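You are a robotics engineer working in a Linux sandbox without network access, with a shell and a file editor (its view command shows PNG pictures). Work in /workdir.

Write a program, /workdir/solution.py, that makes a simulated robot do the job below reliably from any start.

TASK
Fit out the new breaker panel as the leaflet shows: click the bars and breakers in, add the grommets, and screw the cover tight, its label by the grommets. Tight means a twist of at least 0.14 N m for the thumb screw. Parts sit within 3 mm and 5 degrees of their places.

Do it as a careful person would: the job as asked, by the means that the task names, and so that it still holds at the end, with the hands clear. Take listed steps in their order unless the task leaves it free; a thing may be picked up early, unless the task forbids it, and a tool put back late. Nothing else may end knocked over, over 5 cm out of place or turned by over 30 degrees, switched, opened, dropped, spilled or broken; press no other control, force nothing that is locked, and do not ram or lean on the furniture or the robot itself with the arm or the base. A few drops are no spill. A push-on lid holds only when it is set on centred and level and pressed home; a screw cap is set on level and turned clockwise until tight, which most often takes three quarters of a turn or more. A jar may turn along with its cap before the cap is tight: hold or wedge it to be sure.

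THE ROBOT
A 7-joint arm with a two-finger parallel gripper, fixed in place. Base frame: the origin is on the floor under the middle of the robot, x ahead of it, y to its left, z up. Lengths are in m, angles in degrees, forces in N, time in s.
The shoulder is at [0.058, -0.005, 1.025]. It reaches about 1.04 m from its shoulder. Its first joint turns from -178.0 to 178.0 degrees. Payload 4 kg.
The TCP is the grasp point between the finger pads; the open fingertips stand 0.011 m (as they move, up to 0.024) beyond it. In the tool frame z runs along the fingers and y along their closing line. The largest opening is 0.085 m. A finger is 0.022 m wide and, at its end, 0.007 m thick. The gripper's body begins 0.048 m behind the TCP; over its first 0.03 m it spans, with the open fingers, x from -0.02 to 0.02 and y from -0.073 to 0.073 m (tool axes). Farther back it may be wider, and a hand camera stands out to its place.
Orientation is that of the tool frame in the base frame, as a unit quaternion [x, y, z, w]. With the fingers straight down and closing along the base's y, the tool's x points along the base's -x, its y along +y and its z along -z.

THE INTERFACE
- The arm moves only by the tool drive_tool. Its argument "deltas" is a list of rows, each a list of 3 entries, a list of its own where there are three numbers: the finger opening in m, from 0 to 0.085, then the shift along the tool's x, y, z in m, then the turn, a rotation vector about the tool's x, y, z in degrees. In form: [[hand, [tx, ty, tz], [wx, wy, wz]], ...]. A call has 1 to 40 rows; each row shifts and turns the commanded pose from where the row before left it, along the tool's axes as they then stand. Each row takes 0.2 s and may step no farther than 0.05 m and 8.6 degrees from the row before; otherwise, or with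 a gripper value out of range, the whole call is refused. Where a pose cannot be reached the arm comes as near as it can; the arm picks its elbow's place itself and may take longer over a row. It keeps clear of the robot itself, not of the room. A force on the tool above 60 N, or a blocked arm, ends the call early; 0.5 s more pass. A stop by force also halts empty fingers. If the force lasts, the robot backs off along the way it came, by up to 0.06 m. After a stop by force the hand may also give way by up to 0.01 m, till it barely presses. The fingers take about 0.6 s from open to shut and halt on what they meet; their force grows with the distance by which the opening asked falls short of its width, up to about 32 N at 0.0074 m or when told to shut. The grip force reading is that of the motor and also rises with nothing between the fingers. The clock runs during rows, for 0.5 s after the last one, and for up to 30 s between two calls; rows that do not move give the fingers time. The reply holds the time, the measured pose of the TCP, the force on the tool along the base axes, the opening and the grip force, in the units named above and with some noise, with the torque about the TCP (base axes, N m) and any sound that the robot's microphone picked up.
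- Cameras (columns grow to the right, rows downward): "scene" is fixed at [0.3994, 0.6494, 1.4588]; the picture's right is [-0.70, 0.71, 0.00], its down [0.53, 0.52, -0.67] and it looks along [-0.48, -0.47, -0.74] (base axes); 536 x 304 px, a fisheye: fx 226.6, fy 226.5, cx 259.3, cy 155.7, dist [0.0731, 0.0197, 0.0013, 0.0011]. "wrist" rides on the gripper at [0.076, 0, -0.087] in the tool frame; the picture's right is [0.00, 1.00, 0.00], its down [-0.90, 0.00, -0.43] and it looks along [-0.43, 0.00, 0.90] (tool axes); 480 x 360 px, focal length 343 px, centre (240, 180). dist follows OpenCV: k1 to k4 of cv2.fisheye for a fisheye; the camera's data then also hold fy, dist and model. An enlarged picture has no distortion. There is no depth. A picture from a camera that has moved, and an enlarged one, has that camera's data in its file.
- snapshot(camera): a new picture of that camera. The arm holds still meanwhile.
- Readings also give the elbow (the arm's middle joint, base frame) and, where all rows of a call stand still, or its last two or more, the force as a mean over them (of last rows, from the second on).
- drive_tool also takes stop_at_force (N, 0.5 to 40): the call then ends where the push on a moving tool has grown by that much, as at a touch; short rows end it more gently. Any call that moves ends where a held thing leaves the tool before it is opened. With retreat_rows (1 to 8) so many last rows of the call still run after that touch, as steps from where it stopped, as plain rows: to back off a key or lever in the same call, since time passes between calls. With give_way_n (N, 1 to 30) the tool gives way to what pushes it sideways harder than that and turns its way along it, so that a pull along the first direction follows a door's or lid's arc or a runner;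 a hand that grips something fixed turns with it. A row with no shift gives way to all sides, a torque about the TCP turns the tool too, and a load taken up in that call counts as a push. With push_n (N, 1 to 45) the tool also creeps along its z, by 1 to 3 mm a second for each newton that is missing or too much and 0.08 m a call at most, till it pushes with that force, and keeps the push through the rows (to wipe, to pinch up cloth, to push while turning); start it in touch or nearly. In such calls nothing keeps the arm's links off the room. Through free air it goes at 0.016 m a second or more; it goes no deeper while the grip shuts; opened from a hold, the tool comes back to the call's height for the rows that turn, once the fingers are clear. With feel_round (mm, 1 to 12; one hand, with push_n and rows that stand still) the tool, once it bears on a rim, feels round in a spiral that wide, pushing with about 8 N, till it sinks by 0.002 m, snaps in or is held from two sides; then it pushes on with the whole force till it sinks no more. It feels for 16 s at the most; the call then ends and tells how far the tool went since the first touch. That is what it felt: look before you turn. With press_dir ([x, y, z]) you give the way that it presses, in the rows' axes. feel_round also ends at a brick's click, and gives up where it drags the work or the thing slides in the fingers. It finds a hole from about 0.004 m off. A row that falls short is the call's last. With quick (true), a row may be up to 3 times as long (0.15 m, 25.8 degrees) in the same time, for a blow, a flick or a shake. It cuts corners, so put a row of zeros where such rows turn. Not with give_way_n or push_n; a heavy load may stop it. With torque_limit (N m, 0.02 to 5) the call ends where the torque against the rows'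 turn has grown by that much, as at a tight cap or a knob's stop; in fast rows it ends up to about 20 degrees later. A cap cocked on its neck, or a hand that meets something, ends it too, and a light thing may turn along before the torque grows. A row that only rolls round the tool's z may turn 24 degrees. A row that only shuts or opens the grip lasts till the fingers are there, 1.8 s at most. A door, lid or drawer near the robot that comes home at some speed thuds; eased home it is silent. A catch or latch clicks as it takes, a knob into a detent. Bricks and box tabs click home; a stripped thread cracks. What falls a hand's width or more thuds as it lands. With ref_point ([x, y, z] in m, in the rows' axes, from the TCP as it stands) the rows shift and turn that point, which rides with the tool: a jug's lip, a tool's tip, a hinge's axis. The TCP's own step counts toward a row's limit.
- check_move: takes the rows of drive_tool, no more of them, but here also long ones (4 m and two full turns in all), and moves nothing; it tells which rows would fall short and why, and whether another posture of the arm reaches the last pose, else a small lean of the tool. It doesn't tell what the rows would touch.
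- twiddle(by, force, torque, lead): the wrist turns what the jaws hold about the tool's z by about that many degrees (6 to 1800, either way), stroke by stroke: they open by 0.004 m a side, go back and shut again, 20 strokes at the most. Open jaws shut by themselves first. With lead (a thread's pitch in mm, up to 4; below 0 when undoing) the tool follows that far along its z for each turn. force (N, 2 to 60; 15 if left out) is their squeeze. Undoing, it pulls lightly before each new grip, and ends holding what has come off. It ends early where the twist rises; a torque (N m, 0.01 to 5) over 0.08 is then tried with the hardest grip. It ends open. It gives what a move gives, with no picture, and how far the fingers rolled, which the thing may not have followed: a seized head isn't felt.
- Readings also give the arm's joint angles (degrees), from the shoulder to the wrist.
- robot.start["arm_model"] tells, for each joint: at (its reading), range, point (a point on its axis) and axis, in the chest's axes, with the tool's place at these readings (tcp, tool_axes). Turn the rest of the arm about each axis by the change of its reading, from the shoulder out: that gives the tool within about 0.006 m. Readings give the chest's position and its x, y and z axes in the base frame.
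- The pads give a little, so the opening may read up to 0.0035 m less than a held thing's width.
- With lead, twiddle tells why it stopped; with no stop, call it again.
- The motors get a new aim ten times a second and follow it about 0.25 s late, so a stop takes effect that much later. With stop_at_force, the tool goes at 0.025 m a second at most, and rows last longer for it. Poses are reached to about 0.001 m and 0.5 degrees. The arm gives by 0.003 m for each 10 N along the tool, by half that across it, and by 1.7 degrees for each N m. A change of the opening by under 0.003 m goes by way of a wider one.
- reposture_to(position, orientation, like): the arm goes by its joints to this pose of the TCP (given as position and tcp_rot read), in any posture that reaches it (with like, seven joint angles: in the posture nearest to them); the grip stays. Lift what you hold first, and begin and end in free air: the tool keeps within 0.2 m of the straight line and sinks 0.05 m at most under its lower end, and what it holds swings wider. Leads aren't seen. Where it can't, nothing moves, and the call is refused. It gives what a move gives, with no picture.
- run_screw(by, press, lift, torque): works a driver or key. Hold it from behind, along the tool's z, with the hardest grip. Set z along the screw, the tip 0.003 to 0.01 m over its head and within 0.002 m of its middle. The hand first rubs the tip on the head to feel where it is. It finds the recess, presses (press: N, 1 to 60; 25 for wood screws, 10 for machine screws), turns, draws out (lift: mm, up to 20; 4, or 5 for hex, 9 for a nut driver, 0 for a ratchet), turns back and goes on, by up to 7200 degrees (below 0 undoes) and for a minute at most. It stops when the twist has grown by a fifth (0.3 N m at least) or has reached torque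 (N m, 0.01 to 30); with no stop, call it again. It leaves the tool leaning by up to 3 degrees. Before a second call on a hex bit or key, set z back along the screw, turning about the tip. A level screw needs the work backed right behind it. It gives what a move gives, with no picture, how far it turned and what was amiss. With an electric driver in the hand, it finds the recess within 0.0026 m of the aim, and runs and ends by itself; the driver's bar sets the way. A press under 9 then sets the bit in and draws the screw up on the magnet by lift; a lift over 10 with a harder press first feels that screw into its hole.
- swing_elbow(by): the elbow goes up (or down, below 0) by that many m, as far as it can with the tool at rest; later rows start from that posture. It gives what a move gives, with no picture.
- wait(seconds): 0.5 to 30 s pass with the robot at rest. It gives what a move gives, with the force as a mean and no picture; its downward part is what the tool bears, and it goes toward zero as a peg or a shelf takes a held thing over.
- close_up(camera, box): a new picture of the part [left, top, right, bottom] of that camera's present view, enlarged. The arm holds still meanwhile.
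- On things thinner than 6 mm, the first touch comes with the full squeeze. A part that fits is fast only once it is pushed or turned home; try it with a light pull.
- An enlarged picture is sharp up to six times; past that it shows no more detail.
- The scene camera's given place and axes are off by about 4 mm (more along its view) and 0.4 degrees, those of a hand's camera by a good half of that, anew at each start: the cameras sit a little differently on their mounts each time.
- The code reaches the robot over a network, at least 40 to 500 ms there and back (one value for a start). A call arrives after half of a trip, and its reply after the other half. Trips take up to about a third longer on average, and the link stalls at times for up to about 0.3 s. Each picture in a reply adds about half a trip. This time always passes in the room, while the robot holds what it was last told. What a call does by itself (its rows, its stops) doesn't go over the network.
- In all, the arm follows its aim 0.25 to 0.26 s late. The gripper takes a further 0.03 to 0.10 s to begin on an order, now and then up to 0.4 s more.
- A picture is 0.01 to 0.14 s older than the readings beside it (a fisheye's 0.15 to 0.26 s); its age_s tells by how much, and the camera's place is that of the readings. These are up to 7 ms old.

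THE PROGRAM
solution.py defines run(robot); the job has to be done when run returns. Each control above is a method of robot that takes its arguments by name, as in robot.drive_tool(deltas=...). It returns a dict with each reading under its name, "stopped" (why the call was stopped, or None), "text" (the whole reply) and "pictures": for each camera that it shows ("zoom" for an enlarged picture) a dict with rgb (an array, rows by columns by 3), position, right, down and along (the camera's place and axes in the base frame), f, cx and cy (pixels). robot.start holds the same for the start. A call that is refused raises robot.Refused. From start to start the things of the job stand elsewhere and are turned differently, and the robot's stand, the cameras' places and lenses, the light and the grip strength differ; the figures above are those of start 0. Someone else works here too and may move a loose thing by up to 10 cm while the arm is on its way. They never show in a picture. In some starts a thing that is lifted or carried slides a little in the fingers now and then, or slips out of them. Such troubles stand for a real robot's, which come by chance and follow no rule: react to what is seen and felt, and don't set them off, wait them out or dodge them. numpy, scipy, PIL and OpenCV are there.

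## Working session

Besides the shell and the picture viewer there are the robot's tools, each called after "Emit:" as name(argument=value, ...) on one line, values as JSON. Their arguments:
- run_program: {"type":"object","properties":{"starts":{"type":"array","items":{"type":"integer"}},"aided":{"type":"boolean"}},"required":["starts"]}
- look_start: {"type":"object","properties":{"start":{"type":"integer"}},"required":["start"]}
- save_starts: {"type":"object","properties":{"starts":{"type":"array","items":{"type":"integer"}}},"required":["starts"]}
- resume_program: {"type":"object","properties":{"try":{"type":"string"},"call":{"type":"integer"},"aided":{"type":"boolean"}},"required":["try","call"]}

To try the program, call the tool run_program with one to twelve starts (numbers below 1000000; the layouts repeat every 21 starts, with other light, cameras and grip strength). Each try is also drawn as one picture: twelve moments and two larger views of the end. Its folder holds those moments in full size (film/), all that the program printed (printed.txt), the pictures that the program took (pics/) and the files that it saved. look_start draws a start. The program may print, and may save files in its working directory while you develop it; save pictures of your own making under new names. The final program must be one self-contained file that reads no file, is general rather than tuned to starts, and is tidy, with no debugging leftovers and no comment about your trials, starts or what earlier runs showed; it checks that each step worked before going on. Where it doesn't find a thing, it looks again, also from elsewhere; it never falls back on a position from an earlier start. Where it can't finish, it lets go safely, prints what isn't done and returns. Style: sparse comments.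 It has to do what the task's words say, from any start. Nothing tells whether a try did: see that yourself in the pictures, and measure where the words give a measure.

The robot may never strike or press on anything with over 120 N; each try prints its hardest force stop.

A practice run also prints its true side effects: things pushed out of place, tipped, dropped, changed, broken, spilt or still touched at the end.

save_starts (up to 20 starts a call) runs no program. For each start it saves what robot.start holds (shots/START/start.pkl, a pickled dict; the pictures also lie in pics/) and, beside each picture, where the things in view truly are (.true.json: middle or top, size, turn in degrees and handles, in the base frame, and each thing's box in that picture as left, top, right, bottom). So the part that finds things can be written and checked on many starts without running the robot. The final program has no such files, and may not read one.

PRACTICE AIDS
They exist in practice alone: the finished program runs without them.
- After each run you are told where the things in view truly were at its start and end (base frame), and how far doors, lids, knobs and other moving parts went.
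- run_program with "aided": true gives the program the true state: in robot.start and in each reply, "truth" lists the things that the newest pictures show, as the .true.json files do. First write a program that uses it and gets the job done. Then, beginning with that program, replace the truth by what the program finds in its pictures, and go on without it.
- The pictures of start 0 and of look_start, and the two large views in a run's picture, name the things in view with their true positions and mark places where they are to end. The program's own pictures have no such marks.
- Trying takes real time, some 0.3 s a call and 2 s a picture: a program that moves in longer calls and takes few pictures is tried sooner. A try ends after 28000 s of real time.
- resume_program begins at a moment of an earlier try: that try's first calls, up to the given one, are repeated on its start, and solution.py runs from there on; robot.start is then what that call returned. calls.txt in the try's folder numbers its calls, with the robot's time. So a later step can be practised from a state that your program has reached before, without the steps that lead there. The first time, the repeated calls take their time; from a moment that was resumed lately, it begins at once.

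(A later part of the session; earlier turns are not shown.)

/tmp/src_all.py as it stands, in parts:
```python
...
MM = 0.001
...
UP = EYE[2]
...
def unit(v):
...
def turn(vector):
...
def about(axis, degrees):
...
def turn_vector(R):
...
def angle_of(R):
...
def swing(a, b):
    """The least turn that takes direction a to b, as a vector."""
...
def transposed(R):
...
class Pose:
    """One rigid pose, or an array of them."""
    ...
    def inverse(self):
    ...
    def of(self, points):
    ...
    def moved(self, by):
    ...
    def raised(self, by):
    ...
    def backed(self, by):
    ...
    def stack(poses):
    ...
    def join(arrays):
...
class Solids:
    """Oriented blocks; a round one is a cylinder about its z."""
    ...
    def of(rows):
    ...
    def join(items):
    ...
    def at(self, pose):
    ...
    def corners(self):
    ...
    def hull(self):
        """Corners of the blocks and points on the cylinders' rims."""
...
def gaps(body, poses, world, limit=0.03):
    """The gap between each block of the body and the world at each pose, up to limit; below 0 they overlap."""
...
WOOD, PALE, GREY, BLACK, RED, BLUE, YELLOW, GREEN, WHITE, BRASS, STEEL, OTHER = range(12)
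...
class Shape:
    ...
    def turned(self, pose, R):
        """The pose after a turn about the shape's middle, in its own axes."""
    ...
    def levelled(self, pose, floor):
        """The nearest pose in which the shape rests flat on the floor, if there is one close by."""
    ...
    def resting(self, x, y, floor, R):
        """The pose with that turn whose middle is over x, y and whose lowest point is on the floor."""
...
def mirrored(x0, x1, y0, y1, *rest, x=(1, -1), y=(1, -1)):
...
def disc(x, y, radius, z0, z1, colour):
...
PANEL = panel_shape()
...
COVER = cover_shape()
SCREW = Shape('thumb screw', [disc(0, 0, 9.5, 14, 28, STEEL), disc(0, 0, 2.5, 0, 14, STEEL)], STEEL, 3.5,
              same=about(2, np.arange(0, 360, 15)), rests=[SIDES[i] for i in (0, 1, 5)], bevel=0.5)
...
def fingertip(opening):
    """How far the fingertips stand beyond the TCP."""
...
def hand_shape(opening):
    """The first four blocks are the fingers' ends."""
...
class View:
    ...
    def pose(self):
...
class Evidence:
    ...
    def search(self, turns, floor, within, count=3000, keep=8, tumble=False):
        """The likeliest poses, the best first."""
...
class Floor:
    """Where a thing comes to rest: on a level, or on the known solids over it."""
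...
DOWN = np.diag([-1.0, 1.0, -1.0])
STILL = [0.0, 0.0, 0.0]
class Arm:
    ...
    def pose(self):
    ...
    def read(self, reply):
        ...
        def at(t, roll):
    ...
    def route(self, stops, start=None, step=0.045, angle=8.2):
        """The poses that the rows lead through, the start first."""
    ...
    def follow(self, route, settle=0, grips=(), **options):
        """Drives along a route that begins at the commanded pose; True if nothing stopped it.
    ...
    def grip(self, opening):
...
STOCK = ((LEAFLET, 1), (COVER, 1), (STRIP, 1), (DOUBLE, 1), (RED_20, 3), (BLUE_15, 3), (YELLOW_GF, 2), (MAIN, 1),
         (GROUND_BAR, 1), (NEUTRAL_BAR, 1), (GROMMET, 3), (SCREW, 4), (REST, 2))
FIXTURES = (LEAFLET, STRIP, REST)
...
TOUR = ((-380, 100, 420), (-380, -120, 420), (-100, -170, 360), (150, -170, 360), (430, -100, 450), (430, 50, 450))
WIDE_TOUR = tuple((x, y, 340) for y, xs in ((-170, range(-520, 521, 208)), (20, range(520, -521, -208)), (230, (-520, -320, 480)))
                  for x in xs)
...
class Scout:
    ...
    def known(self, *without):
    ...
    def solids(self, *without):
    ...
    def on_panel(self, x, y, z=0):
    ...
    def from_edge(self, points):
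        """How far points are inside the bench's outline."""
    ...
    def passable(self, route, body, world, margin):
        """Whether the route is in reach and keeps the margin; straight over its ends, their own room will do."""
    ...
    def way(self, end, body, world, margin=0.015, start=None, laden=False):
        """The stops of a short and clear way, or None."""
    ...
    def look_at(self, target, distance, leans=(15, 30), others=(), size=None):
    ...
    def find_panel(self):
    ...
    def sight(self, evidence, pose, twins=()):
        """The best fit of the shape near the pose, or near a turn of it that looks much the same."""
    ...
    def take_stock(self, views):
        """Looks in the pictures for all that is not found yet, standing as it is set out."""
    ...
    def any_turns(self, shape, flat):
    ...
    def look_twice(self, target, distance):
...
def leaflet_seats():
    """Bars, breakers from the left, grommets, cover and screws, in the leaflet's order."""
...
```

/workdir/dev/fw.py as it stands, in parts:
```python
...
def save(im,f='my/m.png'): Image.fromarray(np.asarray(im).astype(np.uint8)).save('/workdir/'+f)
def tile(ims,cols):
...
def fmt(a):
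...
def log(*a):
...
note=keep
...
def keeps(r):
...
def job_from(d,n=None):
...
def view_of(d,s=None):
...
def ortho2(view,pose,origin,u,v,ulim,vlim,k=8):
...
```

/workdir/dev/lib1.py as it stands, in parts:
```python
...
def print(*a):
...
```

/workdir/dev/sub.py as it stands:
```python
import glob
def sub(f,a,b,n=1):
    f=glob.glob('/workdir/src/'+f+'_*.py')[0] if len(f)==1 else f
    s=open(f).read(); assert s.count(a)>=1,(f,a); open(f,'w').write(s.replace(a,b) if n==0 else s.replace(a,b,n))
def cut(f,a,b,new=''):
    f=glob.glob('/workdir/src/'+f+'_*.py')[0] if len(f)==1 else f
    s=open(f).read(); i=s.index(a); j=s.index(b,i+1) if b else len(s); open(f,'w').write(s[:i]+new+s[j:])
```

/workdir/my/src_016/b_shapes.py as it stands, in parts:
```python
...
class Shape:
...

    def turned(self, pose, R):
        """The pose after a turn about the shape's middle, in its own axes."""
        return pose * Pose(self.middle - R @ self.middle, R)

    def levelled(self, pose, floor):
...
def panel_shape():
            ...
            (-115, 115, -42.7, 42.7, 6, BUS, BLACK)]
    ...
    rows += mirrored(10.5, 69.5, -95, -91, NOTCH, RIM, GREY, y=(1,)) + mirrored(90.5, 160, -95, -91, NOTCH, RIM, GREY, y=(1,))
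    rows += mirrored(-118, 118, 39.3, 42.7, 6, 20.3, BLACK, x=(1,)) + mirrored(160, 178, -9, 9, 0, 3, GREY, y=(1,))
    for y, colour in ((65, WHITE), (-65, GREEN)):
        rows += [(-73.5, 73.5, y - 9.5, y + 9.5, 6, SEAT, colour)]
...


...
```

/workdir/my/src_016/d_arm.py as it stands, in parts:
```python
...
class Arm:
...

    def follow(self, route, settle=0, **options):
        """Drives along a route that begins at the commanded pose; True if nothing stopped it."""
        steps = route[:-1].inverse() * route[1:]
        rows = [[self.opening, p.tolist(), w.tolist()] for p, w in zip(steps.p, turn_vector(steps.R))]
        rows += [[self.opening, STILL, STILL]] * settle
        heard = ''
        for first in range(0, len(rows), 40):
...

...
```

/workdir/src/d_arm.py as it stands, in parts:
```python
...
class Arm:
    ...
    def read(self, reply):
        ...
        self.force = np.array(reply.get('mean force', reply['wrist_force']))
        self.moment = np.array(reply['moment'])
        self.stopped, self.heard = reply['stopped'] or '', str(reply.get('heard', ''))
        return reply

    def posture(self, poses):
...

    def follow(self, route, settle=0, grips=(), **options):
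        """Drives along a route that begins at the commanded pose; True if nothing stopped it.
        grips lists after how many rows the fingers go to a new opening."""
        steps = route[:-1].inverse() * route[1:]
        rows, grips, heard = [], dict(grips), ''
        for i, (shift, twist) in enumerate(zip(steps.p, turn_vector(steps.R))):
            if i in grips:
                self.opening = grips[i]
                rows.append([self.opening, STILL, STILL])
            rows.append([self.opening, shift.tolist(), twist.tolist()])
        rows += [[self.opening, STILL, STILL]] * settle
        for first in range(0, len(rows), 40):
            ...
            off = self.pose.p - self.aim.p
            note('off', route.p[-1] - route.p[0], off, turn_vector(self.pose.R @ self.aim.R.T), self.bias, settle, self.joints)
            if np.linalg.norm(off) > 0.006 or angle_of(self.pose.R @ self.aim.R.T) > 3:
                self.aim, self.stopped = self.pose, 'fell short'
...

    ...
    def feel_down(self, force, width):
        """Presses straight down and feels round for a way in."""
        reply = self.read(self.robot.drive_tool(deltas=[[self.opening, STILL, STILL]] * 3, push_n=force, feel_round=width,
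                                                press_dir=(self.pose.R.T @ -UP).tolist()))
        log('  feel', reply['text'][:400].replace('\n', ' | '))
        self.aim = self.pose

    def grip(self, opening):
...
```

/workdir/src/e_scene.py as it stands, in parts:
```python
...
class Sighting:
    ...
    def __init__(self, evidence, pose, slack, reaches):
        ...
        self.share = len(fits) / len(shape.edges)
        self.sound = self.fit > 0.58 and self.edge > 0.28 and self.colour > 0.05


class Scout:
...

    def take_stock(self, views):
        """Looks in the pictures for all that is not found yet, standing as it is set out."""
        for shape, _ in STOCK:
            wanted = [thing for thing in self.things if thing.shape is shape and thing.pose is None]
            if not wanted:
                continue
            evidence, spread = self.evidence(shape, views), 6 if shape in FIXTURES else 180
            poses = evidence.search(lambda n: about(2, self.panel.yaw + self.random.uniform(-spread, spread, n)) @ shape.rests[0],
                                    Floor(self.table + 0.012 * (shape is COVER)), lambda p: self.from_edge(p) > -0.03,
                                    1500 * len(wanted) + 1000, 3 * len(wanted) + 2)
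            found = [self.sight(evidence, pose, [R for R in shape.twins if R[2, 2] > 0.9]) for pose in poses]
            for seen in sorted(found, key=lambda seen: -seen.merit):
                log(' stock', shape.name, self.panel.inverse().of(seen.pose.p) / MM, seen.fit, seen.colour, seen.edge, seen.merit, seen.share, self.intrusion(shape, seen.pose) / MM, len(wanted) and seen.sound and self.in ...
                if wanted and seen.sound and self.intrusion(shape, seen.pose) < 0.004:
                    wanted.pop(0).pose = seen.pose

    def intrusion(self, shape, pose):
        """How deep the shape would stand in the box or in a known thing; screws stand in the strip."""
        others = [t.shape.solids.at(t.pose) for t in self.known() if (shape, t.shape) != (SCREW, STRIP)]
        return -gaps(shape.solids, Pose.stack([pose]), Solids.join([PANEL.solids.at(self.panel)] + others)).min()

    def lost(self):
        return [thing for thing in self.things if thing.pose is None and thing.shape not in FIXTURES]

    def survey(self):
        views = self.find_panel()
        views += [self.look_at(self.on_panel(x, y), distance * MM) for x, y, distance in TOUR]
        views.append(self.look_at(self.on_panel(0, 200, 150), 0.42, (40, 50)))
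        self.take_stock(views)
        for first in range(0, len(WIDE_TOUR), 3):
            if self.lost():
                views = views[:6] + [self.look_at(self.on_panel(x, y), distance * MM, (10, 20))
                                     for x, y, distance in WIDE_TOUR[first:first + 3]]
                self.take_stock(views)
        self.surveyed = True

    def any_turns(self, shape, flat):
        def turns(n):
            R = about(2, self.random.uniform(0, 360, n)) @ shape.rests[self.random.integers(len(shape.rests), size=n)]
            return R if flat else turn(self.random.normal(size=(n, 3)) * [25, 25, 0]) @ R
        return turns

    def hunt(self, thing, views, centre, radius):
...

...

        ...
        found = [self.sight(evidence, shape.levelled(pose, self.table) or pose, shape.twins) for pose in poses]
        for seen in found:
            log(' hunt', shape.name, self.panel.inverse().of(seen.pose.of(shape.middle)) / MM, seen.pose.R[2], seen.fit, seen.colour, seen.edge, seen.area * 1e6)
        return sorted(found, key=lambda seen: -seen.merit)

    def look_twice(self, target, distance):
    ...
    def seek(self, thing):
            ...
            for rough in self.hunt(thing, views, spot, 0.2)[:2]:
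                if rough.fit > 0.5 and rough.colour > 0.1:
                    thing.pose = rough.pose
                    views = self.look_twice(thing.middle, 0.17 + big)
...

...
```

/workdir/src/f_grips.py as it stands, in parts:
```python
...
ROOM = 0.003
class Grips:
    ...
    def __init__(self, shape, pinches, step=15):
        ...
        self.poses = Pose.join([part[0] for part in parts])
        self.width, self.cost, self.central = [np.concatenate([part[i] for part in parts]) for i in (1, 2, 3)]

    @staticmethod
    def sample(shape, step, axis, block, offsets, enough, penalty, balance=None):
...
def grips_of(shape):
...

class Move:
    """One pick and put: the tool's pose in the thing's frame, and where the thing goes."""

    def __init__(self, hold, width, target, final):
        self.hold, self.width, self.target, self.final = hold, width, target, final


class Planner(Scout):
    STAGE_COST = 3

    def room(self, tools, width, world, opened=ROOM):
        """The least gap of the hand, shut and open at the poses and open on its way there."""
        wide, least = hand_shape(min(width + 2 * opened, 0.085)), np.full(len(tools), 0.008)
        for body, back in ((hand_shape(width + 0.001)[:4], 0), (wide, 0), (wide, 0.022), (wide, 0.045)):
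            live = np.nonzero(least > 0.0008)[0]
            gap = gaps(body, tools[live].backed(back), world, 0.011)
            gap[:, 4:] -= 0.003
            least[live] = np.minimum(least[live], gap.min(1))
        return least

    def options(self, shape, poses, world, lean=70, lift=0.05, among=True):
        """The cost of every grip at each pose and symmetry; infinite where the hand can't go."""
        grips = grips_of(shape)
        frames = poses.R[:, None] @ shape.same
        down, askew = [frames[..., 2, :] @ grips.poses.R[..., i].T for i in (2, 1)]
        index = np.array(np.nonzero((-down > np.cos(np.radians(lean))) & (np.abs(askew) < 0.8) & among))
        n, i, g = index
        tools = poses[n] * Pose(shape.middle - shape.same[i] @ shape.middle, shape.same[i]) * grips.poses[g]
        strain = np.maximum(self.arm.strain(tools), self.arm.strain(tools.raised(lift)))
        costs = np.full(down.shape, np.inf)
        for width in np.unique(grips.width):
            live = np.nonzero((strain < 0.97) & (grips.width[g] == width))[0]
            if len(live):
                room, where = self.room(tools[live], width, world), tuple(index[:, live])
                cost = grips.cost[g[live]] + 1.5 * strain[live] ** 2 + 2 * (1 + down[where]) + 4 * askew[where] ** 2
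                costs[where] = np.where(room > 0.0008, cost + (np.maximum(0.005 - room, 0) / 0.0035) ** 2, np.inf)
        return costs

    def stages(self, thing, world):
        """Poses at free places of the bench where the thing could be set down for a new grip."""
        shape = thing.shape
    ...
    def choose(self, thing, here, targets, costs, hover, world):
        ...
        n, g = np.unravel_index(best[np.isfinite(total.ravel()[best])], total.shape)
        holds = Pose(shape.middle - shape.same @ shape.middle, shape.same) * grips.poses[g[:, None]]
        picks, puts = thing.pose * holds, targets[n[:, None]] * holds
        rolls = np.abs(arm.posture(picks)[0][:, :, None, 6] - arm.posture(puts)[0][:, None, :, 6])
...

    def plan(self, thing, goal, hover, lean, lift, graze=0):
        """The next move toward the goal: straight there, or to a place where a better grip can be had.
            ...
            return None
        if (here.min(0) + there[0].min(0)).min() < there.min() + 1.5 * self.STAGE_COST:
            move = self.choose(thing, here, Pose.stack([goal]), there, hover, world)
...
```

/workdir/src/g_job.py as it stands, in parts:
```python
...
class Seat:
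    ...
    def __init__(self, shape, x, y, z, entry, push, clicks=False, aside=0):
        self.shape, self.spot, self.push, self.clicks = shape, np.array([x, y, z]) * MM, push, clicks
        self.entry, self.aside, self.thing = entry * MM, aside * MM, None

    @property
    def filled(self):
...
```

View /workdir/my/m.png

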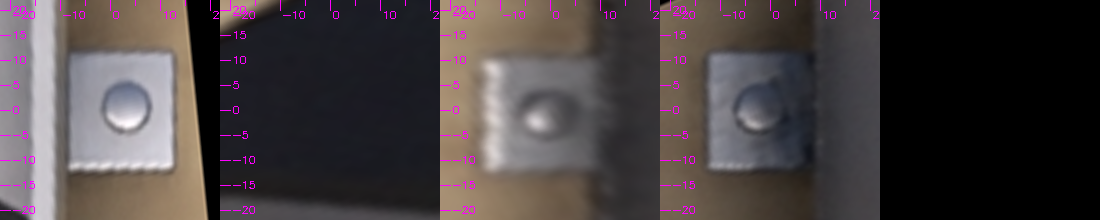

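```bash
cd /workdir/dev; cp -r ../src ../my/src_017; python3 - <<'E'
from sub import *
# ---- shapes
sub('b',"""    rows += mirrored(-118, 118, 39.3, 42.7, 6, 20.3, BLACK, x=(1,)) + mirrored(160, 178, -9, 9, 0, 3, GREY, y=(1,))
""","""    rows += mirrored(-118, 118, 39.3, 42.7, 6, 20.3, BLACK, x=(1,)) + mirrored(160, 182, -12, 12, 0, 3, STEEL, y=(1,))
    rows += [disc(x, 0, 5, 3, 5, STEEL) for x in (-172, 172)]
""")
sub('b',"""    def turned(self, pose, R):
        \"\"\"The pose after a turn about the shape's middle, in its own axes.\"\"\"
        return pose * Pose(self.middle - R @ self.middle, R)
""","""    def turned(self, pose, R):
        \"\"\"The pose after a turn, or each of several, about the shape's middle, in its own axes.\"\"\"
        return pose * Pose(self.middle - R @ self.middle, R)
""")
# ---- arm
sub('d',"""        self.moment = np.array(reply['moment'])
""","")
sub('d',"""        self.stopped, self.heard = reply['stopped'] or '', str(reply.get('heard', ''))
        return reply
""","""        self.stopped, self.heard = reply['stopped'] or '', str(reply.get('heard', ''))
""")
sub('d',"""        reply = self.read(self.robot.drive_tool(deltas=[[self.opening, STILL, STILL]] * 3, push_n=force, feel_round=width,
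                                                press_dir=(self.pose.R.T @ -UP).tolist()))
        log('  feel', reply['text'][:400].replace('\\n', ' | '))
""","""        self.read(self.robot.drive_tool(deltas=[[self.opening, STILL, STILL]] * 3, push_n=force, feel_round=width,
                                        press_dir=(self.pose.R.T @ -UP).tolist()))
""")
sub('d',"""    def follow(self, route, settle=0, grips=(), **options):
        \"\"\"Drives along a route that begins at the commanded pose; True if nothing stopped it.
        grips lists after how many rows the fingers go to a new opening.\"\"\"
        steps = route[:-1].inverse() * route[1:]
        rows, grips, heard = [], dict(grips), ''
        for i, (shift, twist) in enumerate(zip(steps.p, turn_vector(steps.R))):
            if i in grips:
                self.opening = grips[i]
                rows.append([self.opening, STILL, STILL])
            rows.append([self.opening, shift.tolist(), twist.tolist()])
""","""    def follow(self, route, settle=0, **options):
        \"\"\"Drives along a route that begins at the commanded pose; True if nothing stopped it.\"\"\"
        steps, heard = route[:-1].inverse() * route[1:], ''
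        rows = [[self.opening, shift.tolist(), twist.tolist()] for shift, twist in zip(steps.p, turn_vector(steps.R))]
""")
sub('d',"""            note('off', route.p[-1] - route.p[0], off, turn_vector(self.pose.R @ self.aim.R.T), self.bias, settle, self.joints)
""","")
# ---- scene
sub('e',"""        self.sound = self.fit > 0.58 and self.edge > 0.28 and self.colour > 0.05
""","""        coloured = self.colour > (-0.3 if shape in FIXTURES and self.edge > 0.6 else 0.05)
        self.sound = self.fit > 0.58 and self.edge > 0.28 and self.share > 0.2 and coloured
""")
cut('e',"    def take_stock(self, views):","    def any_turns(self, shape, flat):",'''    def take_stock(self, views):
        """Looks in the pictures for all that is not found yet, standing as it is set out; gives the doubtful spots."""
        doubts = []
        for shape, _ in STOCK:
            wanted = [thing for thing in self.things if thing.shape is shape and thing.pose is None]
            if not wanted:
                continue
            evidence, spread = self.evidence(shape, views), 6 if shape in FIXTURES else 180
            poses = evidence.search(lambda n: about(2, self.panel.yaw + self.random.uniform(-spread, spread, n)) @ shape.rests[0],
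                                    Floor(self.table + 0.012 * (shape is COVER)), lambda p: self.from_edge(p) > -0.03,
                                    1500 * len(wanted) + 1000, 3 * len(wanted) + 2)
            found = [self.sight(evidence, pose, [R for R in shape.twins if R[2, 2] > 0.9]) for pose in poses]
            for seen in sorted(found, key=lambda seen: -seen.merit):
                log(' stock', shape.name, self.panel.inverse().of(seen.pose.p) / MM, seen.fit, seen.colour, seen.edge, seen.merit, seen.share, self.intrusion(shape, seen.pose) / MM, len(wanted) and seen.sound and seen.merit > 0.2 and self.intrusion(shape, seen.pose) < 0.004)
                if wanted and seen.merit > 0.1 and self.intrusion(shape, seen.pose) < 0.004:
                    if seen.sound and seen.merit > 0.2:
                        wanted.pop(0).pose = seen.pose
                    elif seen.fit > 0.45 and seen.colour > 0.1 and shape not in FIXTURES:
                        doubts.append((shape, seen.pose.of(shape.middle)))
        return doubts

    def intrusion(self, shape, pose, *without):
        """How deep the shape would stand in the box or in a known thing; screws stand in the strip and in the corners."""
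        others = [PANEL.solids.at(self.panel)] + [thing.shape.solids.at(thing.pose) for thing in self.known(*without)]
        return -gaps(shape.solids[:1] if shape is SCREW else shape.solids, Pose.stack([pose]), Solids.join(others)).min()

    def lost(self):
        return [thing for thing in self.things if thing.pose is None and thing.shape not in FIXTURES]

    def clear_up(self, doubts):
        for shape, spot in doubts[:5]:
            if any(thing.shape is shape for thing in self.lost()):
                self.take_stock(self.look_twice(spot, 0.2 + shape.radius))

    def survey(self):
        views = self.find_panel()
        views += [self.look_at(self.on_panel(x, y), distance * MM) for x, y, distance in TOUR]
        views.append(self.look_at(self.on_panel(0, 200, 150), 0.42, (40, 50)))
        self.clear_up(self.take_stock(views))
        for first in range(0, len(WIDE_TOUR), 3):
            if self.lost():
                more = [self.look_at(self.on_panel(x, y), distance * MM, (10, 20))
                        for x, y, distance in WIDE_TOUR[first:first + 3]]
                self.clear_up(self.take_stock(views[:6] + more))
        self.surveyed = True

''')
sub('e',"""        for seen in found:
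            log(' hunt', shape.name, self.panel.inverse().of(seen.pose.of(shape.middle)) / MM, seen.pose.R[2], seen.fit, seen.colour, seen.edge, seen.area * 1e6)
        return sorted(found, key=lambda seen: -seen.merit)
""","""        log(*[f'\\n    hunt {shape.name} {fmt(self.panel.inverse().of(seen.pose.of(shape.middle)) / MM)} {fmt(seen.pose.R[2])} {fmt(np.array([seen.fit, seen.colour, seen.edge, seen.merit, seen.share]) * 100)} {fmt(self.intrusion(shape, seen.pose, thing) / MM)}' for seen in found])
        return sorted((seen for seen in found if self.intrusion(shape, seen.pose, thing) < 0.004), key=lambda seen: -seen.merit)
""")
sub('e',"""                if rough.fit > 0.5 and rough.colour > 0.1:
""","""                if rough.fit > 0.5 and rough.colour > 0.1 and rough.share > 0.1:
""")
# ---- grips
sub('f',"""        self.width, self.cost, self.central = [np.concatenate([part[i] for part in parts]) for i in (1, 2, 3)]
""","""        self.width, self.cost, self.central = [np.concatenate([part[i] for part in parts]) for i in (1, 2, 3)]
        self.lever = np.linalg.norm((self.poses.backed(-fingertip(self.width)[:, None]).p - shape.middle)[:, :2], axis=1)
""")
cut('f',"class Move:","    def stages(self, thing, world):",'''class Move:
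    """One pick and put: the tool's pose in the thing's frame, and where the thing goes.
    A rough move has its own stops, and its fingers open by slop on each side."""

    def __init__(self, hold, width, target, final=False, slop=ROOM, stops=None):
        self.hold, self.width, self.target, self.final, self.slop, self.stops = hold, width, target, final, slop, stops


class Planner(Scout):
    STAGE_COST = 3

    def __init__(self, robot):
        super().__init__(robot)
        self.misses = []

    def room(self, tools, width, world, opened=ROOM):
        """The least gap of the hand, shut and open at the poses and open on its way there."""
        wide, least = hand_shape(min(width + 2 * opened, 0.085)), np.full(len(tools), 0.008)
        for body, back in ((hand_shape(width + 0.001)[:4], 0), (wide, 0), (wide, 0.022), (wide, 0.045)):
            live = np.nonzero(least > 0.0008)[0]
            gap = gaps(body, tools[live].backed(back), world, 0.011)
            gap[:, 4:] -= 0.003
            least[live] = np.minimum(least[live], gap.min(1))
        return least

    def awkwardness(self, tools, widths, world, lift, opened=ROOM):
        """The cost of having the hand at each pose; infinite where it can't be. Poses that have failed cost more."""
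        strain = np.maximum(self.arm.strain(tools), self.arm.strain(tools.raised(lift)))
        room = np.zeros(len(tools))
        for width in np.unique(widths):
            live = (strain < 0.97) & (widths == width)
            room[live] = self.room(tools[live], width, world, opened)
        costs = 1.5 * strain ** 2 + 2 * (1 + tools.R[:, 2, 2]) + (np.maximum(0.005 - room, 0) / 0.0035) ** 2
        for miss in self.misses:
            alike = np.abs(np.sum(tools.R * miss.R, 1)).min(1) > 0.93
            costs += 1.5 * alike * (np.linalg.norm(tools.p - miss.p, axis=1) < 0.015)
        return np.where(room > 0.0008, costs, np.inf)

    def options(self, shape, poses, world, lean=70, lift=0.05, among=True):
        """The cost of every grip at each pose and symmetry."""
        grips = grips_of(shape)
        frames = poses.R[:, None] @ shape.same
        down, askew = [frames[..., 2, :] @ grips.poses.R[..., i].T for i in (2, 1)]
        n, i, g = index = np.nonzero((-down > np.cos(np.radians(lean))) & (np.abs(askew) < 0.8) & among)
        tools = shape.turned(poses[n], shape.same[i]) * grips.poses[g]
        costs = np.full(down.shape, np.inf)
        costs[index] = grips.cost[g] + 4 * askew[index] ** 2 + self.awkwardness(tools, grips.width[g], world, lift)
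        return costs

''')
sub('f',"""        holds = Pose(shape.middle - shape.same @ shape.middle, shape.same) * grips.poses[g[:, None]]
""","""        holds = shape.turned(Pose(), shape.same) * grips.poses[g[:, None]]
""")
cut('f',"    def plan(self, thing, goal, hover, lean, lift, graze=0):","        if (here.min(0)",'''    def plan(self, thing, seat, limit):
        """The next move toward the seat: straight there, or to a place where a better grip can be had.
        None if the thing, as it lies, has no grip that costs less than the limit."""
        shape, world = thing.shape, self.solids(thing)
        goal, hover = self.panel * Pose(seat.spot), self.panel.R @ seat.hover
        here = self.options(shape, Pose.stack([thing.pose]), world)[0]
        there = self.options(shape, Pose.stack([goal]), world, 47, 0.085 if seat.aside else 0.045,
                             grips_of(shape).lever < (0.027 if seat.clicks else np.inf))
        if not here.min() < limit:
            return None
''')
s=open('/workdir/src/f_grips.py').read().rstrip('\n')+'''

    def rough_grips(self, thing, world, count=40000):
        """Unlike pinches that are askew, off balance or graze the bench, the best first: tool, width and slop."""
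        shape, grips, random, found = thing.shape, grips_of(thing.shape), self.random, []
        for slop in (0.004, 0.008, 0.013):
            g, i = random.integers(len(grips.cost), size=count), random.integers(len(shape.same), size=count)
            tips = Pose(np.outer(fingertip(grips.width[g]) - 0.003, UP))
            jolts = random.normal(size=(count, 3)) * [20, 5, 20] * random.integers(2, size=(count, 3))
            tools = shape.turned(thing.pose, shape.same[i]) * grips.poses[g] * tips * Pose(R=turn(jolts)) * tips.inverse()
            slides = random.normal(size=(count, 1)) * 0.3 * shape.radius
            tools = tools.moved(unit(np.cross(tools.R[..., 1], UP)) * slides)
            costs = 0.5 * grips.cost[g] + np.linalg.norm(jolts, axis=1) / 20 + np.abs(slides[:, 0]) / shape.radius
            own, handy = shape.solids.at(thing.pose), (tools.R[:, 2, 2] < -0.35) & (self.arm.strain(tools) < 0.97)
            for width in np.unique(grips.width):
                k = np.nonzero(handy & (grips.width[g] == width))[0]
                bite = gaps(hand_shape(0.7 * width)[:4], tools[k], own, MM).reshape(-1, 2, 2).min(1).max(1)
                k, bite = k[bite < -0.0015], bite[bite < -0.0015]
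                wide = hand_shape(min(width + 2 * slop, 0.085))
                clear = np.minimum(gaps(wide, tools[k], own, 0.002), gaps(wide, tools[k].backed(0.01), own, 0.002)).min(1) > MM
                k, bite = k[clear], bite[clear]
                total = costs[k] + self.awkwardness(tools[k], grips.width[g[k]], world.at(Pose(-UP * MM)), 0.005, slop)
                total += 50 * slop + np.maximum(bite + 0.005, 0) / 0.003
                found += [(total[j], tools[k[j]], width, slop) for j in np.argsort(total)[:200] if np.isfinite(total[j])]
        unlike = []
        for _, tool, width, slop in sorted(found, key=lambda grip: grip[0]):
            if len(unlike) < 8 and all(angle_of(tool.R @ other.R.T) > 25 for other, _, _ in unlike):
                unlike.append((tool, width, slop))
                log('  rough', _, width, slop, thing.pose.inverse().of(tool.backed(-fingertip(width)).p) / MM, (self.panel.inverse() * tool).R[:, 2], (self.panel.inverse() * tool).R[:, 1])
        return unlike

    def plan_rescue(self, thing):
        """A rough move for a thing that has no good grip: a drag over the bench, or else a lift to a free place."""
        shape, world, middle = thing.shape, self.solids(thing), Pose(thing.middle)
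        drags = Pose.stack([middle * Pose(about(2, heading)[:, 0] * far, about(2, yaw)) * middle.inverse() * thing.pose
                            for heading in range(0, 360, 45) for far in (0.03, 0.06, 0.1) for yaw in (0, -25, 25)])
        clear = gaps(shape.solids, drags.raised(0.003), world, 0.002).min(1) > 0
        drags = drags[clear & (self.from_edge(drags.of([shape.middle])[:, 0]) > 0.05)]
        onward = self.options(shape, drags, world, among=grips_of(shape).cost < 1.2).min((1, 2), initial=np.inf)
        onward += 10 * np.linalg.norm(drags.p - thing.pose.p, axis=1) + angle_of(drags.R @ thing.pose.R.T) / 80
        targets = [(drags[n].raised(0.003), False) for n in np.argsort(onward)[:12] if onward[n] < 4.5]
        log('  drags', len(drags), np.sort(onward)[:12])
        stages = self.stages(thing, world)
        for spot in stages.of([shape.middle])[:len(stages) * (shape is not COVER):max(len(stages) // 2, 1), 0]:
            pan = turn(swing(*[(p - self.arm.shoulder) * [1, 1, 0] for p in (thing.middle, spot)]))
            targets.append((shape.resting(*spot[:2], self.table + 0.02, pan @ thing.pose.R), True))
        grips = self.rough_grips(thing, world)
        pairs = itertools.product(enumerate(targets), enumerate(grips))
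        for (_, (target, lifted)), (_, (tool, width, slop)) in sorted(pairs, key=lambda p: p[0][0] + 3 * p[1][0] + 50 * p[0][1][1]):
            hold, start = thing.pose.inverse() * tool, tool.raised(0.003)
            load, end = self.load(shape, hold, min(width + 2 * slop, 0.084)), target * hold
            if lifted:
                stops = self.way(end, load, world, 0.012, start, laden=True)
            else:
                stops = self.passable(self.arm.route([end], start, 0.01, 4), load, world, MM) and [end]
            if stops and np.isfinite(self.awkwardness(Pose.stack([end]), np.array([width]), world, 0.03, slop)[0]):
                log('rescue', shape.name, 'lift' if lifted else 'drag', self.panel.inverse().of(target.of(shape.middle)) / MM, (target * thing.pose.inverse()).yaw, width, slop, (self.panel.inverse() * tool).R[:, 2])
                return Move(hold, width, target, slop=slop, stops=[start] + stops)
        return None
'''
open('/workdir/src/f_grips.py','w').write(s)
sub('g',"""        self.entry, self.aside, self.thing = entry * MM, aside * MM, None
""","""        self.entry, self.aside, self.thing = entry * MM, aside * MM, None
        self.hover = np.array([self.aside, 0, self.entry + 0.012])
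""")
E
cat > t20.py <<'E'
from t18 import *
import os
def lay(n): return job_from(pickle.load(open(f'/workdir/my/lay_{n}.pkl','rb')))
LAYS=list(range(21))
def plan_all(s,which,limit=4):
    for k,seat in enumerate(leaflet_seats()):
        t=time.time(); goal=s.panel*Pose(seat.spot)
        ths=sorted([t for t in s.things if t.shape is seat.shape and not t.placed and t.pose],key=lambda t:np.linalg.norm(t.middle-goal.p))
        if not ths: continue
        th=ths[0]
        for _ in range(5*(k in which)):
            for th in ths:
                m=s.plan(th,seat,limit)
                if m: break
            else:
                th=ths[0]; m=s.plan_rescue(th) or s.plan(th,seat,np.inf)
            if m is None: print('NONE',th.shape.name); break
            th.pose=m.target; ths.sort(key=lambda t:t is not th)
            if m.final: break
            if m.stops: th.pose=th.shape.levelled(m.target.raised(-0.003),s.table) or m.target.raised(-0.003)
            else: th.pose=th.shape.levelled(m.target.raised(-0.008*(th.shape is COVER)),s.table)
        th.pose,th.placed=goal,True
        if time.time()-t>8: print('   %.1fs'%(time.time()-t))
if __name__=='__main__':
    for n in eval(sys.argv[1]):
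        print('LAYOUT',n); plan_all(lay(n),eval(sys.argv[2]))
E
OMP_NUM_THREADS=1 python3 t20.py 7,12,13,9 [1] > /tmp/a 2>&1 & OMP_NUM_THREADS=1 python3 t20.py 14,1,19 [15] > /tmp/b 2>&1; wait; cat /tmp/a /tmp/b | cut -c1-170
```

```text
LAYOUT 7
  drags 26 [0.391 0.391 0.391 0.691 0.691 0.704 0.704 0.704 0.704 0.770 0.797 1.004]
  rough 3.09 0.012 0.004 [52.2 -0.2 9.4] [-0.216 0.237 -0.947] [-0.222 -0.957 -0.189]
  rough 3.45 0.012 0.013 [58.4 -0.9 6.6] [0.081 0.220 -0.972] [0.493 0.839 0.231]
  rough 3.61 0.012 0.013 [61.0 -1.8 9.5] [-0.146 0.273 -0.951] [-0.654 -0.748 -0.114]
  rough 3.65 0.012 0.008 [-0.3 1.5 8.7] [-0.620 0.372 -0.690] [0.505 0.863 0.012]
rescue ground bar drag [-112.2 -155.2 9.6] 5.21e-15 0.012 0.004 [-0.216 0.237 -0.947]
move ground bar final cost 0.402 w 0.012 hold [0.0 0.0 28.8] [0.000 0.000 -1.000] lean 0.000162 0.000115
LAYOUT 12
  drags 25 [0.7 0.7 0.7 1.0 1.0 1.0 1.0 1.0 1.0 1.1 1.1 1.3]
  rough 5.22 0.012 0.004 [-64.0 1.0 8.7] [-0.056 0.314 -0.948] [0.167 -0.933 -0.319]
  rough 5.73 0.012 0.008 [-65.2 0.9 8.7] [-0.035 0.379 -0.925] [-0.169 0.910 0.380]
rescue ground bar drag [-107.4 -160.7 9.6] 1.27e-15 0.012 0.004 [-0.056 0.314 -0.948]
move ground bar final cost 0.37 w 0.012 hold [0.0 0.0 28.8] [0.000 0.000 -1.000] lean 0.000162 0.000115
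LAYOUT 13
  drags 30 [0.7 0.7 0.7 1.0 1.0 1.0 1.0 1.0 1.0 1.1 1.2 1.2]
  rough 2.74 0.012 0.004 [-71.1 0.0 7.5] [0.259 -0.002 -0.966] [-0.006 -1.000 -0.000]
  rough 3.43 0.012 0.008 [-68.1 0.0 5.5] [0.259 -0.002 -0.966] [0.006 1.000 0.000]
rescue ground bar drag [-103.1 -179.1 9.6] 9.15e-15 0.012 0.004 [0.259 -0.002 -0.966]
move ground bar final cost 0.377 w 0.012 hold [0.0 0.0 28.8] [0.000 0.000 -1.000] lean 0.000162 0.000115
   8.6s
LAYOUT 9
  drags 23 [0.7 0.7 1.0 1.0 1.0 1.0 1.1 1.1 1.3 1.4 1.4 1.5]
NONE ground bar
LAYOUT 14
  drags 17 [2.3 3.2 inf inf inf inf inf inf inf inf inf inf]
NONE cover
LAYOUT 1
  drags 25 [2.2 inf inf inf inf inf inf inf inf inf inf inf]
  rough 1.93 0.045 0.004 [-137.5 -4.0 0.9] [0.330 0.565 -0.756] [0.839 -0.542 -0.039]
  rough 2.48 0.045 0.004 [-137.5 -5.8 0.6] [0.271 0.479 -0.835] [-0.839 0.542 0.039]
  rough 4.74 0.045 0.008 [-133.0 28.3 4.7] [0.504 0.643 -0.577] [0.617 -0.735 -0.280]
  rough 5.67 0.072 0.013 [-59.8 -66.6 5.2] [0.678 -0.183 -0.712] [-0.432 -0.883 -0.185]
move cover [-400.0 50.0 7.6] cost 14.7 w 0.045 hold [-137.5 -5.0 23.5] [0.000 0.707 -0.707] lean 48.4 45
move cover final cost 1.03 w 0.008 hold [-2.2 52.0 31.1] [0.131 0.000 -0.991] lean 7.5 7.5
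LAYOUT 19
  drags 56 [1.5 1.5 1.7 1.9 2.0 2.2 2.2 2.8 2.9 3.5 3.8 inf]
  rough 2.38 0.072 0.004 [33.3 -62.1 1.6] [0.239 0.490 -0.839] [0.965 -0.217 0.148]
  rough 2.55 0.072 0.004 [54.8 -63.6 1.5] [0.268 0.340 -0.902] [-0.956 0.213 -0.204]
  rough 2.71 0.072 0.004 [41.6 -59.0 2.2] [0.110 0.815 -0.568] [0.991 -0.133 0.001]
  rough 2.85 0.045 0.008 [137.5 3.5 1.6] [0.389 0.141 -0.910] [-0.047 -0.984 -0.172]
  rough 3.18 0.045 0.008 [137.9 1.4 3.3] [0.510 0.074 -0.857] [0.061 0.991 0.122]
  rough 3.39 0.07 0.013 [1.1 48.1 16.9] [0.869 0.053 -0.492] [0.014 -0.996 -0.083]
  rough 3.62 0.008 0.013 [9.8 55.7 22.1] [0.546 0.688 -0.479] [0.810 -0.580 0.089]
  rough 3.72 0.045 0.004 [145.4 46.8 3.0] [0.705 -0.046 -0.708] [-0.335 -0.901 -0.275]
rescue cover drag [358.8 -103.9 33.8] -25 0.072 0.004 [0.239 0.490 -0.839]
move cover [-400.0 -25.0 7.6] cost 5.88 w 0.008 hold [17.2 52.0 27.2] [-0.793 0.000 -0.609] lean 52.4 52.5
move cover final cost 0.735 w 0.008 hold [-4.8 52.0 31.8] [0.259 0.000 -0.966] lean 15 15
```

```bash
cd /workdir/dev; cat > t37.py <<'E'
from t20 import *
r='/workdir/runs/017_start18'; K=keeps(r); ims=[]
for want in (0.012,0.028,0.05):
    d=min([d for d in K if d['file']],key=lambda d:abs(d['width']-want)); s=job_from(d); v=view_of(d,s); print(d['width'],d['kind'])
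    im=ortho2(v,s.arm.pose,(11,0,0),(0,1,0),(0,0,1),(-55,55),(-35,30),5)
    im=np.clip((im/255.)**0.55*255,0,255).astype(np.uint8)
    H=hand_shape(d['width'])
    for c,h in zip(H.centre[:8]/MM,H.half[:8]/MM):
        cv2.rectangle(im,(int((c[1]-h[1]+55)*5),int((30-c[2]-h[2])*5)),(int((c[1]+h[1]+55)*5),int((30-c[2]+h[2])*5)),(0,255,0),1)
    ims.append(im)
save(tile(ims,3))
E
OMP_NUM_THREADS=1 python3 t37.py; ls ../runs/017_start18/film | head; python3 -c "import mujoco" 2>&1 | tail -1
```

```text
0.012 hand
0.0262 inspect
0.0442 hand
00_0s.png
01_47s.png
02_111s.png
03_163s.png
04_232s.png
05_329s.png
06_459s.png
07_631s.png
08_870s.png
09_1024s.png
```

View /workdir/my/m.png

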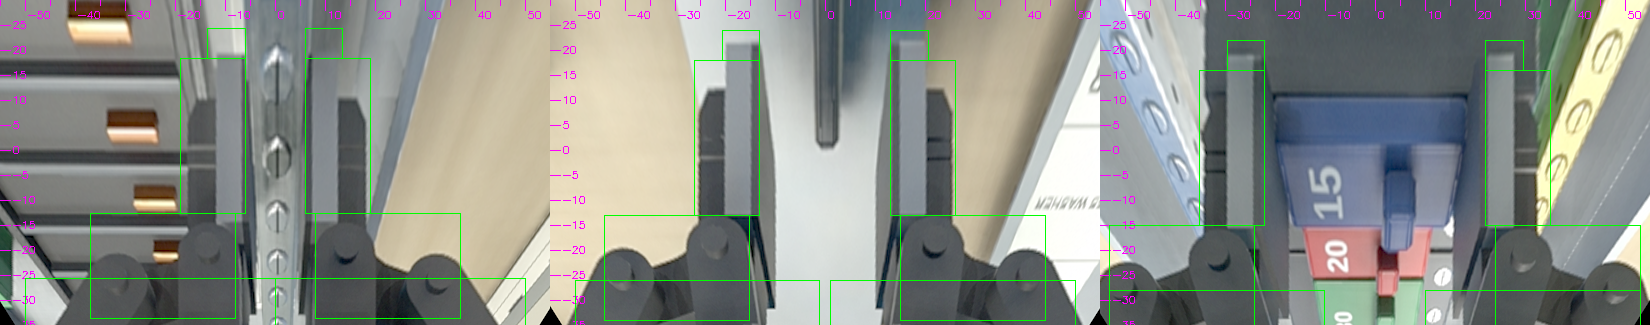

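```bash
cd /workdir/dev; cp ../src/f_grips.py ../my/f_rough.py; python3 - <<'E'
from sub import *
s=open('/workdir/src/f_grips.py').read().rstrip('\n')+'''

    def touches(self, thing, world, count=30000):
        """Unlike ways to set the shut fingers beside the thing, the best first: cost, tool, point and normal of the side."""
        shape, random, hand, own = thing.shape, self.random, hand_shape(0), thing.shape.solids.at(thing.pose)
        sides = shape.skin[np.abs(shape.skin[:, 3:6] @ thing.pose.R[2]) < 0.4]
        sides = sides[random.integers(len(sides), size=count)]
        points, normals = thing.pose.of(sides[:, :3]), unit(sides[:, 3:6] @ thing.pose.R.T * [1, 1, 0])
        R = turn(random.normal(size=(count, 3)) * [25, 25, 0]) @ about(2, random.uniform(0, 360, count)) @ DOWN
        tips = hand[:2].hull() @ transposed(R)
        lowest = tips[np.arange(count), tips[..., 2].argmin(1)]
        offsets, depths = random.uniform(0.003, 0.025, count), random.uniform(0, 0.01, count)
        tools = Pose(points + normals * offsets[:, None] - np.outer(depths, UP) - np.c_[tips.mean(1)[:, :2], lowest[:, 2]], R)
        apart = np.minimum(gaps(hand, tools, own, 0.01), gaps(hand, tools.backed(0.012), own, 0.01)).min(1)
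        k = np.nonzero((apart > 0.002) & (apart < 0.006))[0]
        bite = -gaps(hand[:4], tools[k].moved(-normals[k] * 0.012), own, MM).min(1)
        costs = self.awkwardness(tools[k], np.zeros(len(k)), world, 0.03, 0) + (np.maximum(0.006 - bite, 0) / 0.002) ** 2
        costs += (points[k, 2] - depths[k] - own.corners()[..., 2].min()) / 0.02
        chosen = []
        for i in np.argsort(costs)[:np.isfinite(costs).sum()]:
            near = np.linalg.norm(points[k[chosen]] - points[k[i]], axis=1) < 0.25 * shape.radius
            if len(chosen) < 30 and not (near & (normals[k[chosen]] @ normals[k[i]] > 0.8)).any():
                chosen.append(i)
        return costs[chosen], tools[k[chosen]], points[k[chosen]], normals[k[chosen]]

    def plan_nudge(self, thing):
        """A push that takes a thing without a good grip to where it has one, or nearer to the arm:
        the tool's start and end, and where the thing will be."""
        shape, world, box = thing.shape, self.solids(thing), PANEL.solids.at(self.panel)
        inertia = 0.8 * np.sum((thing.pose.of(shape.skin[:, :3]) - thing.middle)[:, :2] ** 2, 1).mean()
        pushes, others = [], Solids.join([other.shape.solids.at(other.pose) for other in self.known(thing)])
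        for (cost, tool, point, normal), far in itertools.product(zip(*self.touches(thing, world)), (0.02, 0.035, 0.06, 0.09)):
            arm, shift = (point - thing.middle) * [1, 1, 0], -normal * far
            yaw = np.degrees(np.cross(arm, shift)[2] / (inertia + arm @ arm))
            steps = np.linspace(0, 1, 7)
            way = Pose(point + np.outer(steps, shift), about(2, steps * yaw)) * Pose(-point) * thing.pose
            end = tool.moved(shift - normal * 0.004)
            if abs(yaw) < 40 and self.from_edge(way[-1].of(shape.middle)) > 0.04 \\
                    and self.passable(self.arm.route([end], tool, 0.005), hand_shape(0), world, MM):
                jam, sweep = [-gaps(shape.solids, way.raised(0.003), solids, MM).min() for solids in (box, others)]
                if jam < 0.5 * far:
                    pushes.append((0.5 * cost + 8 * far + 40 * max(jam, 0) + 400 * max(sweep, 0), tool, end, way[-1]))
        if not pushes:
            return None
        targets = Pose.stack([push[3] for push in pushes])
        onward = self.options(shape, targets, world, among=grips_of(shape).cost < 1.2).min((1, 2))
        closer = [np.linalg.norm(p - self.arm.shoulder, axis=-1) for p in (targets.of([shape.middle])[:, 0], thing.middle)]
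        totals = [push[0] for push in pushes] + np.minimum(onward, 10 + 50 * (closer[0] - closer[1]))
        best = pushes[totals.argmin()]
        log('nudge', shape.name, len(pushes), np.sort(totals)[:5], onward[totals.argmin()], 'from', self.panel.inverse().of(best[1].backed(-0.024).p) / MM, (best[2].p - best[1].p) @ self.panel.R / MM, (self.panel.inverse() * best[1]).R[:, 2], 'to', self.panel.inverse().of(best[3].of(shape.middle)) / MM, (best[3] * thing.pose.inverse()).yaw)
        return best[1:]
'''
open('/workdir/src/f_grips.py','w').write(s)
sub('/workdir/dev/t20.py',"""                th=ths[0]; m=s.plan_rescue(th) or s.plan(th,seat,np.inf)
""","""                th=ths[0]; n=s.plan_nudge(th)
                if n: th.pose=n[2]; continue
                m=s.plan_rescue(th) or s.plan(th,seat,np.inf)
""")
E
(OMP_NUM_THREADS=1 python3 t20.py 7,12,13,9,10 [1]; OMP_NUM_THREADS=1 python3 t20.py 8,13,17,1 [12,13,14] | grep -v "final") > /tmp/a 2>&1 & OMP_NUM_THREADS=1 python3 t20.py 14,1,19,0 [15] > /tmp/b 2>&1; wait; cat /tmp/a /tmp/b | cut -c1-190
```

```text
LAYOUT 7
nudge ground bar 68 [0.692 0.720 0.767 0.800 0.903] 0.0911 from [-67.7 -112.4 12.9] [-6.8 -38.4 0.0] [0.005 0.519 -0.855] to [-96.6 -160.5 6.6] -22.3
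move ground bar final cost 0.497 w 0.012 hold [0.0 0.0 28.8] [0.000 0.000 -1.000] lean 0.000115 0.000115
   11.3s
LAYOUT 12
nudge ground bar 27 [3.2 4.5 10.5 11.0 11.0] 0.591 from [-118.0 -107.8 19.1] [-21.8 -60.2 0.0] [-0.396 0.561 -0.727] to [-101.9 -140.9 6.6] 37.7
move ground bar final cost 2.92 w 0.012 hold [-20.0 0.0 32.8] [0.000 0.000 -1.000] lean 0.000115 0.000115
LAYOUT 13
nudge ground bar 39 [2.3 2.7 7.5 7.6 10.5] 1.41 from [-31.2 -126.1 15.4] [-33.6 19.7 0.0] [-0.445 0.391 -0.806] to [-132.5 -113.8 6.6] 11.4
move ground bar [-525.0 -125.0 -0.4] cost 6.36 w 0.012 hold [-43.7 0.0 30.9] [0.259 -0.000 -0.966] lean 15 15
move ground bar final cost 0.776 w 0.012 hold [0.0 0.0 28.8] [0.000 0.000 -1.000] lean 0.000162 0.000115
   11.7s
LAYOUT 9
nudge ground bar 25 [10.9 11.0 11.2 11.3 11.4] inf from [-80.2 -137.2 9.1] [-15.0 18.7 0.0] [-0.265 0.364 -0.893] to [-94.1 -103.9 6.6] -8.21
nudge ground bar 17 [11.2 11.8 11.9 12.7 12.8] inf from [-10.4 -116.3 10.0] [-20.9 11.9 0.0] [0.055 0.228 -0.972] to [-111.3 -101.2 6.6] 6.49
nudge ground bar 12 [12.0 12.5 12.7 13.0 13.3] inf from [-160.0 -127.2 8.1] [-4.7 38.7 0.0] [-0.376 0.347 -0.859] to [-115.2 -89.2 6.6] -25.8
nudge ground bar 4 [11.6 12.4 15.0 16.3] inf from [-66.7 -131.2 8.5] [12.6 36.9 0.0] [-0.129 0.173 -0.976] to [-108.2 -81.0 6.6] 24.3
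  drags 11 [1.1 1.4 1.4 1.6 1.6 1.7 2.0 2.9 inf inf inf]
NONE ground bar
   23.4s
LAYOUT 10
nudge ground bar 62 [2.0 2.5 3.4 4.7 5.8] 0.623 from [-33.0 -106.7 13.4] [-33.1 -54.8 0.0] [-0.171 0.459 -0.872] to [-126.6 -144.2 6.6] -34.7
move ground bar final cost 2.01 w 0.012 hold [14.7 -0.0 30.9] [-0.259 0.000 -0.966] lean 15 15
LAYOUT 8
nudge grommet 9 [11.3 11.4 11.4 11.6 12.0] inf from [78.3 -128.7 9.5] [-6.3 23.2 0.0] [-0.086 0.357 -0.930] to [66.8 -86.4 11.6] 2.18e-13
  drags 22 [0.9 0.9 1.0 1.0 1.0 1.1 1.2 1.2 1.3 1.3 1.3 1.4]
NONE grommet
   16.2s
LAYOUT 13
nudge grommet 12 [1.1 1.7 10.0 10.4 10.7] 0.27 from [184.7 -57.0 17.3] [-4.1 -23.7 0.0] [-0.148 0.309 -0.939] to [170.3 -102.9 11.6] -29.8
LAYOUT 17
move grommet [-75.0 -175.0 -0.4] cost 3.72 w 0.03 hold [0.0 0.0 32.6] [0.000 0.000 -1.000] lean 0.000115 0.000115
move grommet [-75.0 -175.0 -0.4] cost 4.13 w 0.03 hold [0.0 -5.2 31.6] [0.000 0.259 -0.966] lean 15 15
nudge grommet 9 [2.6 10.1 10.2 11.0 11.3] 1.51 from [200.7 -6.0 17.4] [-13.8 -36.5 0.0] [-0.054 0.431 -0.901] to [186.4 -75.4 11.6] 25.8
LAYOUT 1
move grommet [-75.0 -175.0 -0.4] cost 7.87 w 0.03 hold [0.0 14.5 37.2] [-0.000 -0.500 -0.866] lean 30 30
move grommet [-75.0 -175.0 -0.4] cost 4.28 w 0.03 hold [-0.0 -5.8 33.5] [0.000 0.259 -0.966] lean 15 15
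LAYOUT 14
nudge cover 12 [3.2 5.7 7.2 10.3 10.6] 1.56 from [278.3 12.7 14.4] [-6.6 -63.7 0.0] [0.488 0.475 -0.733] to [328.8 -36.1 25.4] 14.8
  no way 5.19 0.008 [-41.5 52.0 32.8] [-1.7 83.9 -0.0 16.9 29.7 42.1 -52.4] [26.6 59.3 0.0 61.4 53.7 56.4 -101.8] 0.939 0
  no way 5.19 0.008 [-41.5 52.0 32.8] [-1.7 83.9 -0.0 16.9 29.7 42.1 -52.4] [26.6 59.3 0.0 61.4 53.7 56.4 -101.8] 0.939 0
move cover [-400.0 -25.0 7.6] cost 7.02 w 0.008 hold [-31.9 52.0 28.4] [0.793 0.000 -0.609] lean 52.1 52.5
move cover final cost 1.04 w 0.008 hold [-7.4 52.0 32.0] [0.383 0.000 -0.924] lean 22.5 22.5
   15.5s
LAYOUT 1
nudge cover 23 [2.7 9.1 9.7 10.1 10.2] 1.44 from [317.9 12.1 16.1] [-51.2 -78.8 0.0] [0.506 0.485 -0.713] to [335.1 -73.8 24.4] 23.7
move cover [-400.0 50.0 7.6] cost 6.58 w 0.008 hold [-24.6 52.0 28.2] [0.866 0.000 -0.500] lean 57.8 60
move cover final cost 0.658 w 0.008 hold [-2.2 52.0 31.1] [0.131 0.000 -0.991] lean 7.5 7.5
LAYOUT 19
nudge cover 35 [2.8 4.0 4.1 9.2 9.5] 1.21 from [366.3 -149.3 23.4] [-63.4 8.5 0.0] [0.385 0.645 -0.660] to [336.0 -86.8 30.8] -14.9
move cover [-400.0 -25.0 7.6] cost 6.57 w 0.008 hold [31.9 52.0 28.4] [-0.793 0.000 -0.609] lean 52.4 52.5
move cover final cost 0.735 w 0.008 hold [-4.8 52.0 31.8] [0.259 0.000 -0.966] lean 15 15
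LAYOUT 0
move cover [-400.0 -25.0 7.6] cost 10.5 w 0.045 hold [137.5 -3.5 17.7] [0.000 0.707 -0.707] lean 44.9 45
move cover final cost 0.897 w 0.008 hold [-7.4 52.0 32.0] [0.383 0.000 -0.924] lean 22.5 22.5
```

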